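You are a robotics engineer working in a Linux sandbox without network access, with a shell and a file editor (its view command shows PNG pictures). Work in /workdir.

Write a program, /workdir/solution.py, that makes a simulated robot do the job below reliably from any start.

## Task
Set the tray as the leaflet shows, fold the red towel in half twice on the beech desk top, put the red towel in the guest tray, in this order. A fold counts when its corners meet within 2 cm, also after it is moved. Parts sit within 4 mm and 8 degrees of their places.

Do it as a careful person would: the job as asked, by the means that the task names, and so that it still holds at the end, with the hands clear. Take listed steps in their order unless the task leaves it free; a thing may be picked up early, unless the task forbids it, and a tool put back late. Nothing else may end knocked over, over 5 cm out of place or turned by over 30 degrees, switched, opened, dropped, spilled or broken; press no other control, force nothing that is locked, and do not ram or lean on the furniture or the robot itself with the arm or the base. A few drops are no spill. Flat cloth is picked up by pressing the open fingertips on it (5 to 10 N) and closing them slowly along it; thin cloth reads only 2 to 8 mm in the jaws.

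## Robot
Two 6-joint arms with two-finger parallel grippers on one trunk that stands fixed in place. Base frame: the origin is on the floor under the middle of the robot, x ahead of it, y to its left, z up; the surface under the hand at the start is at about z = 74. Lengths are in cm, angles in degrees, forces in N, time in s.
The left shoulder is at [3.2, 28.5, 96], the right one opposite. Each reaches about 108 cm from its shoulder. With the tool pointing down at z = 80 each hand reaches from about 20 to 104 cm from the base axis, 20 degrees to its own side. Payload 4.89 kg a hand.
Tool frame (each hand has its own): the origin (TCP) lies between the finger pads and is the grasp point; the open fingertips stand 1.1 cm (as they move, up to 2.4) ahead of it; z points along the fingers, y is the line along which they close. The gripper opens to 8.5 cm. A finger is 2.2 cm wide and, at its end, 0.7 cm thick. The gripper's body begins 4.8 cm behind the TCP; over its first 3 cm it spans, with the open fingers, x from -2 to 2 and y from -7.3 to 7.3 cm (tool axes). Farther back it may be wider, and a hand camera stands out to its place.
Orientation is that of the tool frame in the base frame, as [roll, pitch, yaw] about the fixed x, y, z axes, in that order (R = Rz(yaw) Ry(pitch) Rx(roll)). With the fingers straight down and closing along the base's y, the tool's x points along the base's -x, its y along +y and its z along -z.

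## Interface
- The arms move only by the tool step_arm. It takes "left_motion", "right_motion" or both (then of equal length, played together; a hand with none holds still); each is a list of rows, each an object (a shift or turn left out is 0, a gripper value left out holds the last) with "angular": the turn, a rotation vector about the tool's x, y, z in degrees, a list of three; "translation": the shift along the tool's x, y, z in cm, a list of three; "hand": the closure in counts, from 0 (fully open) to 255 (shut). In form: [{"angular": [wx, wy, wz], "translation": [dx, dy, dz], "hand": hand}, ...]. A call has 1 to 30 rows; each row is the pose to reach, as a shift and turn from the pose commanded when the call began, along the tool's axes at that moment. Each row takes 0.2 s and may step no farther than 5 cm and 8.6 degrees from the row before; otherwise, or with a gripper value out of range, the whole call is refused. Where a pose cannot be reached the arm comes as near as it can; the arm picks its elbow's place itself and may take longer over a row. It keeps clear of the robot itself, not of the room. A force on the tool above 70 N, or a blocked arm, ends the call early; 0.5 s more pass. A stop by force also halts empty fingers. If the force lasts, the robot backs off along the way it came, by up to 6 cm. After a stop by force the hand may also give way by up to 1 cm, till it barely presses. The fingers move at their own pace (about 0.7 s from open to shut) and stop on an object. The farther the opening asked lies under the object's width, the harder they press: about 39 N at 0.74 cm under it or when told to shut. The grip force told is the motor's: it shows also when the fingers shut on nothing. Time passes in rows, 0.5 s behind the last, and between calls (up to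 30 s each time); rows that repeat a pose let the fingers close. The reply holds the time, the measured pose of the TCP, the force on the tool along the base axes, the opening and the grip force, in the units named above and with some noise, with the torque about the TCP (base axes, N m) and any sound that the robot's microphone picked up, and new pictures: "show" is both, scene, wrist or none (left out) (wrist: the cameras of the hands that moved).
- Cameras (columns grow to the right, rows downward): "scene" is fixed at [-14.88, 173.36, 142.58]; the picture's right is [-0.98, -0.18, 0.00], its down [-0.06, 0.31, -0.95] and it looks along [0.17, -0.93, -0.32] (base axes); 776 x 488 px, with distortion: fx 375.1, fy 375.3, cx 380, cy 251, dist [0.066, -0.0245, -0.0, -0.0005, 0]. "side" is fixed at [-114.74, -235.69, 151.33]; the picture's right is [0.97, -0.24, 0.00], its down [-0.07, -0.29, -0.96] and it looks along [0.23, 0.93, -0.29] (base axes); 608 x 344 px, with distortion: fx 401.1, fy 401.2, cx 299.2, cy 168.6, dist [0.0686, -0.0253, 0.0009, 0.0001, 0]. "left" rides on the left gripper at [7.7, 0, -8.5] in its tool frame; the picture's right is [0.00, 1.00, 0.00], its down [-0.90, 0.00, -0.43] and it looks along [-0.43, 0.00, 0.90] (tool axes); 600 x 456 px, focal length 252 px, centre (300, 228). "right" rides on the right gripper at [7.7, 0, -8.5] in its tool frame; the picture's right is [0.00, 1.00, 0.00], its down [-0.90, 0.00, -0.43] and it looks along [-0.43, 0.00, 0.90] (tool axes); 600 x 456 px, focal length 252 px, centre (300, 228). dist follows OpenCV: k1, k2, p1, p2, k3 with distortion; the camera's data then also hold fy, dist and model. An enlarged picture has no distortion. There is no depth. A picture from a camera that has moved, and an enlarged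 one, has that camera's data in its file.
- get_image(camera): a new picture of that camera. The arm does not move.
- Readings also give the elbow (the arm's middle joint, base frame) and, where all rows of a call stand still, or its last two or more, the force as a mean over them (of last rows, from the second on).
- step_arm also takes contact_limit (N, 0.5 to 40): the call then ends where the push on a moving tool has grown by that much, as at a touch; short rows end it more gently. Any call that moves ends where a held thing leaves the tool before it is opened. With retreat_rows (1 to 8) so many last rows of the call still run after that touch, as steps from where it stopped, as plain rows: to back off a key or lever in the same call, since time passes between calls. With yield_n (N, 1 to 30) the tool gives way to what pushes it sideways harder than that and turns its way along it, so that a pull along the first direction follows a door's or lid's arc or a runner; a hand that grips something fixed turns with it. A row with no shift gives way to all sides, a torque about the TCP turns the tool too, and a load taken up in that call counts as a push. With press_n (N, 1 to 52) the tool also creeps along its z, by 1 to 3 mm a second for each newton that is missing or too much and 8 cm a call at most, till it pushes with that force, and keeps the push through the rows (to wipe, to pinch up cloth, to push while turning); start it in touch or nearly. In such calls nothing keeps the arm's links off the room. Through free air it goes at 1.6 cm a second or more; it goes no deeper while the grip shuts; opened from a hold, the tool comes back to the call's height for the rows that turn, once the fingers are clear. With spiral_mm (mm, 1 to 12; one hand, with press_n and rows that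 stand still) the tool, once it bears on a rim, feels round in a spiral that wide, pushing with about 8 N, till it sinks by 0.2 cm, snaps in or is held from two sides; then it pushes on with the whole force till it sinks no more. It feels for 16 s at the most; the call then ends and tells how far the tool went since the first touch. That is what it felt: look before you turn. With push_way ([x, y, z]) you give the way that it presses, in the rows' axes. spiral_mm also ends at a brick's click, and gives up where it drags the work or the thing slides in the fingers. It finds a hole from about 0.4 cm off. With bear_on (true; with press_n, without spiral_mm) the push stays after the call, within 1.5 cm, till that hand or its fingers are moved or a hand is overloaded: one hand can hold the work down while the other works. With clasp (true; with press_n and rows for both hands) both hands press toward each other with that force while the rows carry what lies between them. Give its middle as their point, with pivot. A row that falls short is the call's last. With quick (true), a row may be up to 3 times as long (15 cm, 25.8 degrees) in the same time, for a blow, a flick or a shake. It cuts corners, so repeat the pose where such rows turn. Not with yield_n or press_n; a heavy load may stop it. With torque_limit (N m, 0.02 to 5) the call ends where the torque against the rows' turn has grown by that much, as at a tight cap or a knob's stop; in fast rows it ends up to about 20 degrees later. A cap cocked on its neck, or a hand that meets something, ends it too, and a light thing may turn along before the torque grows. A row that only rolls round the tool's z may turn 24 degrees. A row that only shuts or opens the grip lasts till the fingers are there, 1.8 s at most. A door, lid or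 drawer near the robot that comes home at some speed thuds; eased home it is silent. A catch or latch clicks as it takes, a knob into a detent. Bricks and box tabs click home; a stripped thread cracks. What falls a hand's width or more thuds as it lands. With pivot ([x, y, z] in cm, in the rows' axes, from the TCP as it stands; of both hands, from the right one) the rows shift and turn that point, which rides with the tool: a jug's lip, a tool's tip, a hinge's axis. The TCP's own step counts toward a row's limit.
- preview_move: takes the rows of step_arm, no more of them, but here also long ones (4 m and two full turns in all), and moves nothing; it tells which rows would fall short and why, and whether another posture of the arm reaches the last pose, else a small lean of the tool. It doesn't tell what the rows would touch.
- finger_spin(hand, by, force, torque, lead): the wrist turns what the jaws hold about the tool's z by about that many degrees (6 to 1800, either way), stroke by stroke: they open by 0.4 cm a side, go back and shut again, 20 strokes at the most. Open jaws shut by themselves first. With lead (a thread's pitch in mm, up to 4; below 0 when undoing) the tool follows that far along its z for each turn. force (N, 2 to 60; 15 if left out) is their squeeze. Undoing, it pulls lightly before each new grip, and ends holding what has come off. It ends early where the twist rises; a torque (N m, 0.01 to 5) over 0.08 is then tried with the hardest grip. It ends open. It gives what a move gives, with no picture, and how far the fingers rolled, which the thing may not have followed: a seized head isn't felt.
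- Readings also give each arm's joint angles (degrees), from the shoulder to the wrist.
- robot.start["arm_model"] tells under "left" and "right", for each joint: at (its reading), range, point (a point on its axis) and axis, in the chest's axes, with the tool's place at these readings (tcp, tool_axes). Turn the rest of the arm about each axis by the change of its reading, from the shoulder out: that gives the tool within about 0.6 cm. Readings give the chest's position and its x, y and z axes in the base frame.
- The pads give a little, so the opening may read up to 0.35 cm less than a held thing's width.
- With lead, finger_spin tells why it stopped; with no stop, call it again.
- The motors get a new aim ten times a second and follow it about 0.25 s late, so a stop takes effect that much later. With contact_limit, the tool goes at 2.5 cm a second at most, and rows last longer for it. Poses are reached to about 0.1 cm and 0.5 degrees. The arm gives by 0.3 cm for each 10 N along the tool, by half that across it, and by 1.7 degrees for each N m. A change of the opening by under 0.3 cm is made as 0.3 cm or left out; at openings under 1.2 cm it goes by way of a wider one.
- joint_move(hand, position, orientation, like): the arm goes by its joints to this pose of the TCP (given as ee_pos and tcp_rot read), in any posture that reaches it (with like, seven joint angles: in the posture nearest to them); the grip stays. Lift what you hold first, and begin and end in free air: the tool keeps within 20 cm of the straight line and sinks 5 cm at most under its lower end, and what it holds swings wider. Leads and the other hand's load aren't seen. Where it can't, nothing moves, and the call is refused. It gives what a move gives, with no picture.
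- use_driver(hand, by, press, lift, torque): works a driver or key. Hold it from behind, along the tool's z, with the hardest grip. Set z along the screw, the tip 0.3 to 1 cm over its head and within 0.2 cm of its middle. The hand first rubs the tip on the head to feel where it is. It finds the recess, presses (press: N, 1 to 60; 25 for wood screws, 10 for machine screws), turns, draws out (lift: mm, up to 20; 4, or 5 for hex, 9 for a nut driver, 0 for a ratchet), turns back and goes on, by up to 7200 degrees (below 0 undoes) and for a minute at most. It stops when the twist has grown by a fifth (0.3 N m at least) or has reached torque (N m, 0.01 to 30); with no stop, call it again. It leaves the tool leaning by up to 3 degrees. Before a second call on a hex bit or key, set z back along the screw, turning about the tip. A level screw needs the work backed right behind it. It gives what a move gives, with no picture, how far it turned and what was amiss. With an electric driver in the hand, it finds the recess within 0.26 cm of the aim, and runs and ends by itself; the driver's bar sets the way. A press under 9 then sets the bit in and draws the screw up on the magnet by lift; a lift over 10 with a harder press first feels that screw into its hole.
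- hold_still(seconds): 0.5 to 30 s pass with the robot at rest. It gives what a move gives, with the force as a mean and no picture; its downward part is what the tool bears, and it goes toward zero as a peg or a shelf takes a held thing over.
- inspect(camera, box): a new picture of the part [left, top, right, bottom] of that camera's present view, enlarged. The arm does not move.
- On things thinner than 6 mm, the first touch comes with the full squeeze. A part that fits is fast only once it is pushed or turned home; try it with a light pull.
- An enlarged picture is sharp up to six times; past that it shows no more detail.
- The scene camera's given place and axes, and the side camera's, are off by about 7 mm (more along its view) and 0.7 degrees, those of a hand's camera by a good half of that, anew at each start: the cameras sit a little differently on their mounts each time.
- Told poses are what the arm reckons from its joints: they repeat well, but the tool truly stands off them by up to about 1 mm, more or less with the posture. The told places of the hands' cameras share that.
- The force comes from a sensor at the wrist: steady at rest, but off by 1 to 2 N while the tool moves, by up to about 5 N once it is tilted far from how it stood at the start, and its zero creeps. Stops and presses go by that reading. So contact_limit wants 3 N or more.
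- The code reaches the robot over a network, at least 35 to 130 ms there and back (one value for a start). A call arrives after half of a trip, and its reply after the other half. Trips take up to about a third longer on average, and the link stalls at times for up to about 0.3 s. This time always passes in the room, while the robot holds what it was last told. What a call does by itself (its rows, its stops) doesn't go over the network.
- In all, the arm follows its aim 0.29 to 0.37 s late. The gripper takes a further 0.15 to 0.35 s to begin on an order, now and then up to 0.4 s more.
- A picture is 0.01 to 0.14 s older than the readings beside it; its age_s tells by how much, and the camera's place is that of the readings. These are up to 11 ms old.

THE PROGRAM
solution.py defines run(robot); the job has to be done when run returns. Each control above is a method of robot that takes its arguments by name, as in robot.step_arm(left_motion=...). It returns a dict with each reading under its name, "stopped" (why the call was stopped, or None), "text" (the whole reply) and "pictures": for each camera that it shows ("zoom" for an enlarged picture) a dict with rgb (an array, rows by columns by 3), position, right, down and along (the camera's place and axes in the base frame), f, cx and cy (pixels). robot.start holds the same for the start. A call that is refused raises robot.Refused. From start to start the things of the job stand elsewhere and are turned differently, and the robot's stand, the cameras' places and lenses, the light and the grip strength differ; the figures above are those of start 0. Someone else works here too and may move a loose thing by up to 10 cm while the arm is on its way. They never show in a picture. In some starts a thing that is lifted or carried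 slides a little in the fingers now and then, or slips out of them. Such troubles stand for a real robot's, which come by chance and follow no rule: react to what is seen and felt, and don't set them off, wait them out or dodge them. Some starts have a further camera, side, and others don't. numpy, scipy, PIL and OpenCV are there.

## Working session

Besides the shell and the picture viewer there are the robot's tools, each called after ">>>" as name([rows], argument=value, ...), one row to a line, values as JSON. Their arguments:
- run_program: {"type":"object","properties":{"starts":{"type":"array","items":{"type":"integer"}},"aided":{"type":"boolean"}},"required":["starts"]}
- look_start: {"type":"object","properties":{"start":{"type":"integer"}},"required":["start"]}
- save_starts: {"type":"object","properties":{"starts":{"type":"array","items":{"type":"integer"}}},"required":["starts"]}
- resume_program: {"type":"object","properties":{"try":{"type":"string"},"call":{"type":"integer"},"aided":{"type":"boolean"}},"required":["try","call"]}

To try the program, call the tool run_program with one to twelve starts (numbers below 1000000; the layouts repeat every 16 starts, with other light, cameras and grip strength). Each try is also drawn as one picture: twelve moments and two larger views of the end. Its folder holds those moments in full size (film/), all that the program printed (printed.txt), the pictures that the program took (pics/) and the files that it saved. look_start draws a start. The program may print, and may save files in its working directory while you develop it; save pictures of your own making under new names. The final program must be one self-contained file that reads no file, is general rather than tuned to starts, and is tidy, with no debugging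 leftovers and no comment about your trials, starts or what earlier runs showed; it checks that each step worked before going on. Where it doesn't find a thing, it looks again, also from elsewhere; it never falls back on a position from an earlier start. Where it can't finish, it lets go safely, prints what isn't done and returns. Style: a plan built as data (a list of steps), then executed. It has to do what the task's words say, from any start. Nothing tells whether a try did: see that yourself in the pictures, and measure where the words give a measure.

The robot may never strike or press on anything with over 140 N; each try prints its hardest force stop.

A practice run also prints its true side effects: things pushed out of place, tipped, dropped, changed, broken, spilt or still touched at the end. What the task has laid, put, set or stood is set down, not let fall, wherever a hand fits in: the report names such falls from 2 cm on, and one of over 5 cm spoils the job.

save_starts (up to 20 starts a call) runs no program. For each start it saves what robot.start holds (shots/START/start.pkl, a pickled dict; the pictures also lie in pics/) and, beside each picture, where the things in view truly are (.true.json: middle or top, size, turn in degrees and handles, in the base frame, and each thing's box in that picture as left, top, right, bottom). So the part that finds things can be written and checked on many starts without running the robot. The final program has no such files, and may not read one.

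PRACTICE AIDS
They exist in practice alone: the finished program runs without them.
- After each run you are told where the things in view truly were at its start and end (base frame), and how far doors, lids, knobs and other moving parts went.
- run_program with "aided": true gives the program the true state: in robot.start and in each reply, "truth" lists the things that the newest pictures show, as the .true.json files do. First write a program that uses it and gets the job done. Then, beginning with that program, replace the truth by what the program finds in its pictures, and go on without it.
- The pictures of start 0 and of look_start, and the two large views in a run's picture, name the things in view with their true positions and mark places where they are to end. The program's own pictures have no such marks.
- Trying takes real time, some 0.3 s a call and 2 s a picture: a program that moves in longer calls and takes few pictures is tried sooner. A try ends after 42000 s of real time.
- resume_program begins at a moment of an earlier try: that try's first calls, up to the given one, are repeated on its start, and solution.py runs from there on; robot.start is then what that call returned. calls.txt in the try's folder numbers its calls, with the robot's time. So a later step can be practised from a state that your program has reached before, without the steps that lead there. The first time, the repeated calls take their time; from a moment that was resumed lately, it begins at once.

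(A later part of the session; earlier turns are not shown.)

View /workdir/view/a.png

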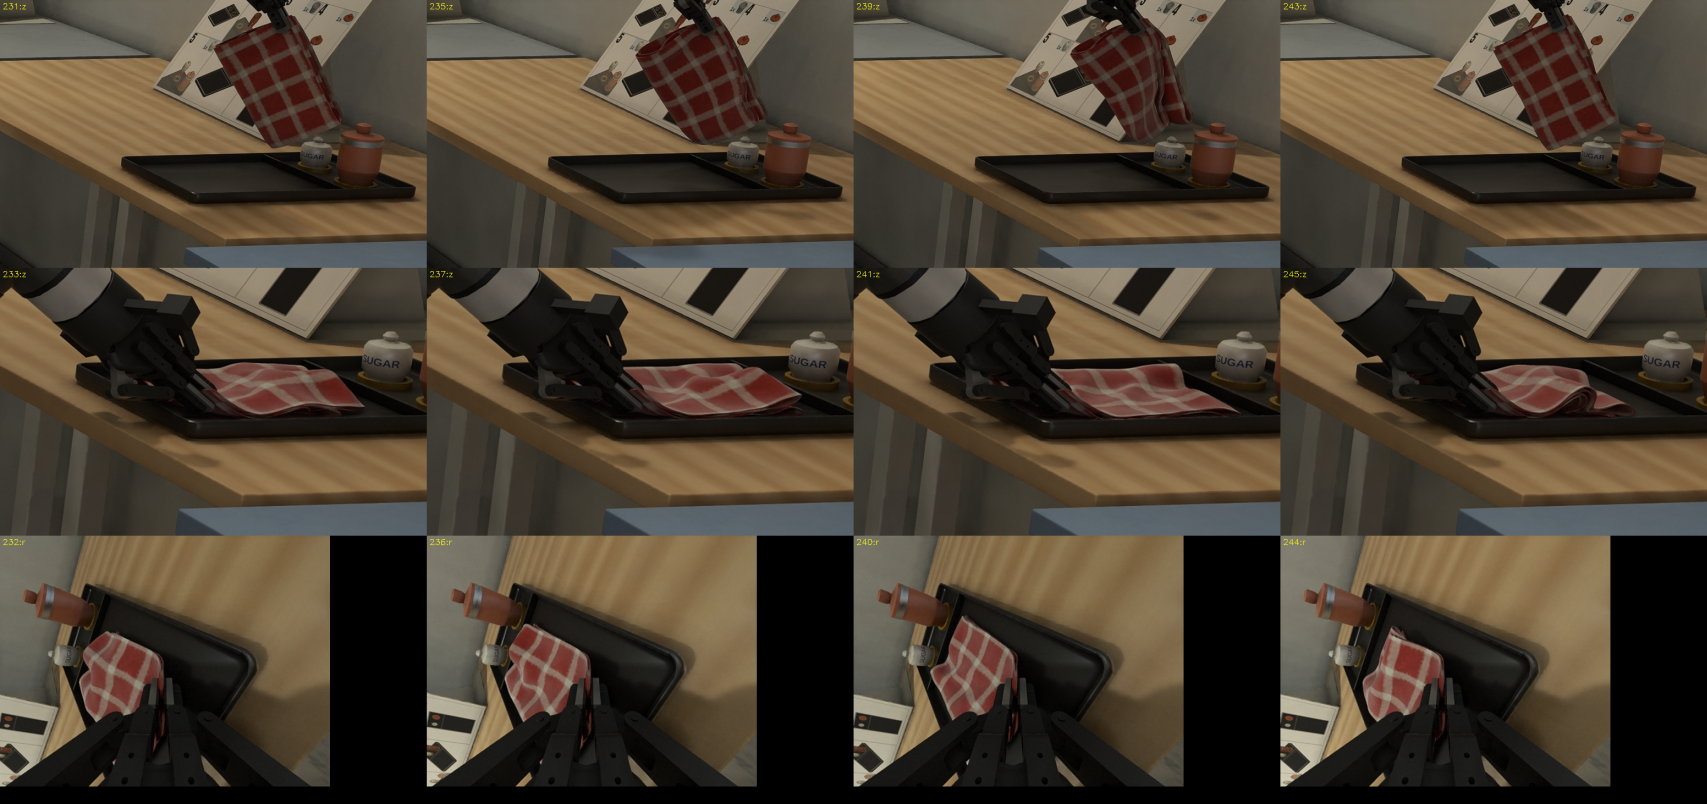

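```bash
cd /workdir && wc -l src/* && ls dev
```

```text
   27 src/a_head.py
  195 src/b_motion.py
  312 src/c_vision.py
  137 src/d_bench.py
  299 src/e_tray.py
  149 src/f_cloth.py
  561 src/g_towel.py
   74 src/h_plan.py
 1754 total
__pycache__
base.py
c1.py
common.py
common_old.py
debug.py
e_all.py
e_f1.py
e_f2.py
e_lay.py
e_pose.py
e_prev.py
e_prev2.py
e_prev3.py
e_survey.py
e_t1.py
e_t2.py
e_tip.py
e_tip2.py
e_tray.py
e_x.py
f1.py
g_towel_013.py.txt
ik.py
lib.py
log.sh
mock.py
old
p.py
pics.py
poses_1.pkl
poses_2.pkl
poses_3.pkl
poses_4.pkl
prof.py
rep.sh
rep2.sh
sh2.py
sh3.py
sh4.py
sheet.py
short.sh
t1.py
t10.py
t11.py
t12.py
t13.py
t14.py
t15.py
t16.py
t17.py
t18.py
t2.py
t20.py
t21.py
t3.py
t30.py
t31.py
t4.py
t5.py
t6.py
t7.py
t8.py
t9.py
util.py
zooms.py
```

```bash
cd /workdir && cat src/a_head.py src/b_motion.py
```

```text
"""Set the guest tea tray, fold the red towel twice and lay it in the tray.

Lengths are in cm and angles in degrees, in the robot's base frame.  A hand's pose is the
6-vector (x, y, z, yaw, lean x, lean y): at yaw 0 the hand camera looks along +x and the jaws
close along y; the lean is the way the fingers point off the vertical, its length the angle.
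"""
import itertools
from dataclasses import dataclass, replace
from functools import cached_property, partial
from typing import Callable, Optional

import cv2
import numpy as np
from scipy import ndimage, optimize
from scipy.spatial.transform import Rotation

HANDS = ("left", "right")
SIDE = {"left": 1.0, "right": -1.0}
UP = np.array([0.0, 0.0, 1.0])
TOOL_DOWN = np.diag([-1.0, 1.0, -1.0])
DESK_GUESS = 74.0
OPEN = 8.5
FINGER_WIDTH = 2.2


class Trouble(Exception):
    """A step did not work out."""


# ---------------------------------------------------------------- geometry

def unit(vector):
    return np.asarray(vector, float) / max(np.linalg.norm(vector), 1e-9)


def heading(angle):
    return np.array([np.cos(np.radians(angle)), np.sin(np.radians(angle))])


def bearing(vector):
    return float(np.degrees(np.arctan2(vector[1], vector[0])))


def wrap(angle, period=360.0):
    return (angle + period / 2) % period - period / 2


def across(vector):
    return np.array([-vector[1], vector[0]])


def gap(a, b):
    return float(np.linalg.norm(np.asarray(a)[:2] - np.asarray(b)[:2]))


def turned(xy, about, angle):
    offset = xy - about
    return about + offset[0] * heading(angle) + offset[1] * heading(angle + 90.0)


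def pose_at(xy, z, yaw=0.0, lean=(0.0, 0.0)):
    return np.array([xy[0], xy[1], z, yaw, lean[0], lean[1]], float)


def shifted(pose, xy=(0.0, 0.0), z=0.0):
    return pose + np.array([xy[0], xy[1], z, 0.0, 0.0, 0.0])


def swing(lean):
    return Rotation.from_rotvec([lean[1], -lean[0], 0.0], degrees=True).as_matrix()


def axes_of(pose):
    return swing(pose[4:]) @ Rotation.from_euler("z", pose[3], degrees=True).as_matrix() @ TOOL_DOWN


def pose_of(point, axes, near_yaw):
    lean = unit(axes[:2, 2]) * np.degrees(np.arccos(np.clip(-axes[2, 2], -1.0, 1.0)))
    yaw = bearing((swing(lean).T @ axes @ TOOL_DOWN)[:, 0])
    return pose_at(point, point[2], near_yaw + wrap(yaw - near_yaw), lean)


def tip_length(opening):
    """How far the fingertips stand ahead of the TCP at this opening."""
    return float(np.interp(opening, [0.0, 2.0, 4.5, 5.8, 7.0, 8.5], [2.45, 2.42, 2.2, 1.98, 1.68, 1.1]))


def tip_pose(xy, z, opening, yaw=0.0, lean=(0.0, 0.0)):
    """The pose that puts the point between the fingertips at this place."""
    pose = pose_at(xy, z, yaw, lean)
    pose[:3] -= tip_length(opening) * axes_of(pose)[:, 2]
    return pose


# ---------------------------------------------------------------- the arms

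class Arms:
    """Moves the hands along paths of poses and keeps the newest readings."""

    STILL = {"translation": [0.0, 0.0, 0.0], "angular": [0.0, 0.0, 0.0]}
    GIVE = 0.055  # how far the told pose lies under the measured one for each newton of push

    def __init__(self, robot):
        self.robot = robot
        self.reply = robot.start
        self.halt = None
        self.aim = dict.fromkeys(HANDS, np.zeros(6))
        self.aim = {hand: self.measured(hand) for hand in HANDS}
        self.links = {hand: self._links(hand) for hand in HANDS}

    def _links(self, hand):
        model = self.robot.start["arm_model"][hand]
        point, axis = np.array(model["point"]), np.array(model["axis"])
        tcp, along = np.array(model["tcp"]), np.array(model["tool_axes"])[2]
        hinge = unit(axis[1])
        wrist = (tcp - point[5]) @ along
        centre = tcp - wrist * along

        def span(a, b):
            return np.linalg.norm(np.cross(a - b, hinge))

        return {"shoulder": point[0] + self.robot.start["chest position"], "wrist": wrist,
                "aside": (centre - point[0]) @ hinge, "offset": span(centre, point[4]),
                "length": span(point[3], point[1]) + span(point[4], point[3])}

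    def spare_reach(self, hand, pose):
        """How much longer the arm could stretch at this pose."""
        link, along = self.links[hand], axes_of(pose)[:, 2]
        centre = pose[:3] - link["wrist"] * along - link["shoulder"]
        turn = bearing(centre) - np.degrees(np.arcsin(link["aside"] / np.linalg.norm(centre[:2])))
        hinge = np.append(across(heading(turn)), 0.0)
        elbow_end = centre - link["offset"] * unit(np.cross(along, hinge))
        return link["length"] - np.linalg.norm(np.cross(elbow_end, hinge))

    def reaching(self, hand, xy, z, yaw, opening=0.0, lean=(0.0, 0.0)):
        """The pose with the fingertips' lowest edge at this place, leaning outward no more than the reach asks for.

        Where it can, it leans so that both fingertips stay level.
        """
        outward = unit(np.asarray(xy)[:2] - self.links[hand]["shoulder"][:2])
        if opening and abs(outward @ heading(yaw)) > 0.6:
            outward = heading(yaw) * np.sign(outward @ heading(yaw))
        for angle in np.arange(0.0, 50.0, 2.0):
            pose = tip_pose(xy, z, opening, yaw, np.asarray(lean) + angle * outward)
            if self.spare_reach(hand, pose) > 2.0:
                break
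        return shifted(pose, z=FINGER_WIDTH / 2 * abs(axes_of(pose)[2, 0]))

    def measured(self, hand):
        axes = Rotation.from_euler("xyz", self.reply[hand + "_tcp_rot"], degrees=True).as_matrix()
        return pose_of(self.reply[hand + "_ee_pos"], axes, self.aim[hand][3])

    def pose(self, hand):
        """The pose that the hand was last told to hold."""
        return self.aim[hand].copy()

    def force(self, hand):
        return np.array(self.reply[hand + "_force"], float)

    def opening(self, hand):
        return float(self.reply[hand + "_opening"])

    def holds_part(self, hand):
        """Whether the jaws press on something thicker than cloth."""
        return self.reply[hand + "_grasp_force"] > 6.0 and self.opening(hand) > 1.6

    def _step(self, rows, **options):
        self.reply = self.robot.step_arm(**{hand + "_motion": r for hand, r in rows.items()}, **options)
        errors = {hand: self.measured(hand) - self.aim[hand] for hand in rows}
        short = "press_n" not in options and any(np.linalg.norm(error[:3]) > 1.0 for error in errors.values())
        self.halt = self.reply["stopped"] or ("it fell short" if short else None)
        for hand, error in errors.items():
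            self.aim[hand] = self.aim[hand] + (1.0 if self.halt or "press_n" in options else 0.25) * error
            if "press_n" in options:
                self.aim[hand][2] -= self.GIVE * max(self.force(hand)[2], 0.0)
        return bool(self.halt)

    @staticmethod
    def _counts(opening):
        return int(np.clip(round(255 * (1 - opening / OPEN)), 0, 255))

    def move(self, paths, step=4.5, opening=None, **options):
        """Play equally long lists of poses together.  Returns True if the move was stopped."""
        paths = {hand: np.vstack([self.pose(hand), path]) for hand, path in paths.items()}
        legs = np.array([np.diff(path, axis=0) for path in paths.values()])
        shift = np.linalg.norm(legs[..., :3], axis=2) / step
        turn = np.hypot(legs[..., 3], np.linalg.norm(legs[..., 4:], axis=2)) / 7.5
        clock = np.append(0.0, np.cumsum(np.maximum(shift, turn).max(axis=0) + 1e-6))
        ticks = np.linspace(0.0, clock[-1], int(np.ceil(clock[-1])) + 1)[1:]
        if "contact_limit" not in options:
            ticks = np.append(ticks[:-1], clock[-1] - np.array([0.25 * ticks[0], 0.0]))
        for part in np.array_split(ticks, int(np.ceil(len(ticks) / 30))):
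            rows = {}
            for hand, path in paths.items():
                poses = np.array([np.interp(part, clock, column) for column in path.T]).T
                rows[hand] = [self._row(self.aim[hand], pose, opening) for pose in poses]
                self.aim[hand] = poses[-1]
            if self._step(rows, **options):
                return True
        return False

    def _row(self, start, pose, opening):
        axes = axes_of(start)
        turn = Rotation.from_matrix(axes.T @ axes_of(pose)).as_rotvec(degrees=True)
        row = {"translation": (axes.T @ (pose - start)[:3]).tolist(), "angular": turn.tolist()}
        return row if opening is None else dict(row, hand=self._counts(opening))

    def grip(self, hands, *openings, **options):
        """Take the jaws through these openings with the hands at rest."""
        rows = [dict(self.STILL, hand=self._counts(opening)) for opening in openings]
        return self._step({hand: rows for hand in hands}, **options)

    def grip_moving(self, ends, start, end, **options):
        """Change the opening slowly while the hands go to these poses."""
        rows, shares = {}, np.linspace(0.0, 1.0, int(abs(start - end) / 0.45) + 2)[1:]
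        for hand, last in ends.items():
            first, self.aim[hand] = self.aim[hand], last
            rows[hand] = [self._row(first, first + share * (last - first), start + share * (end - start)) for share in shares]
        return self._step(rows, **options)

    def rest(self, hands, rows=2, **options):
        return self._step({hand: [self.STILL] * rows for hand in hands}, **options)
```

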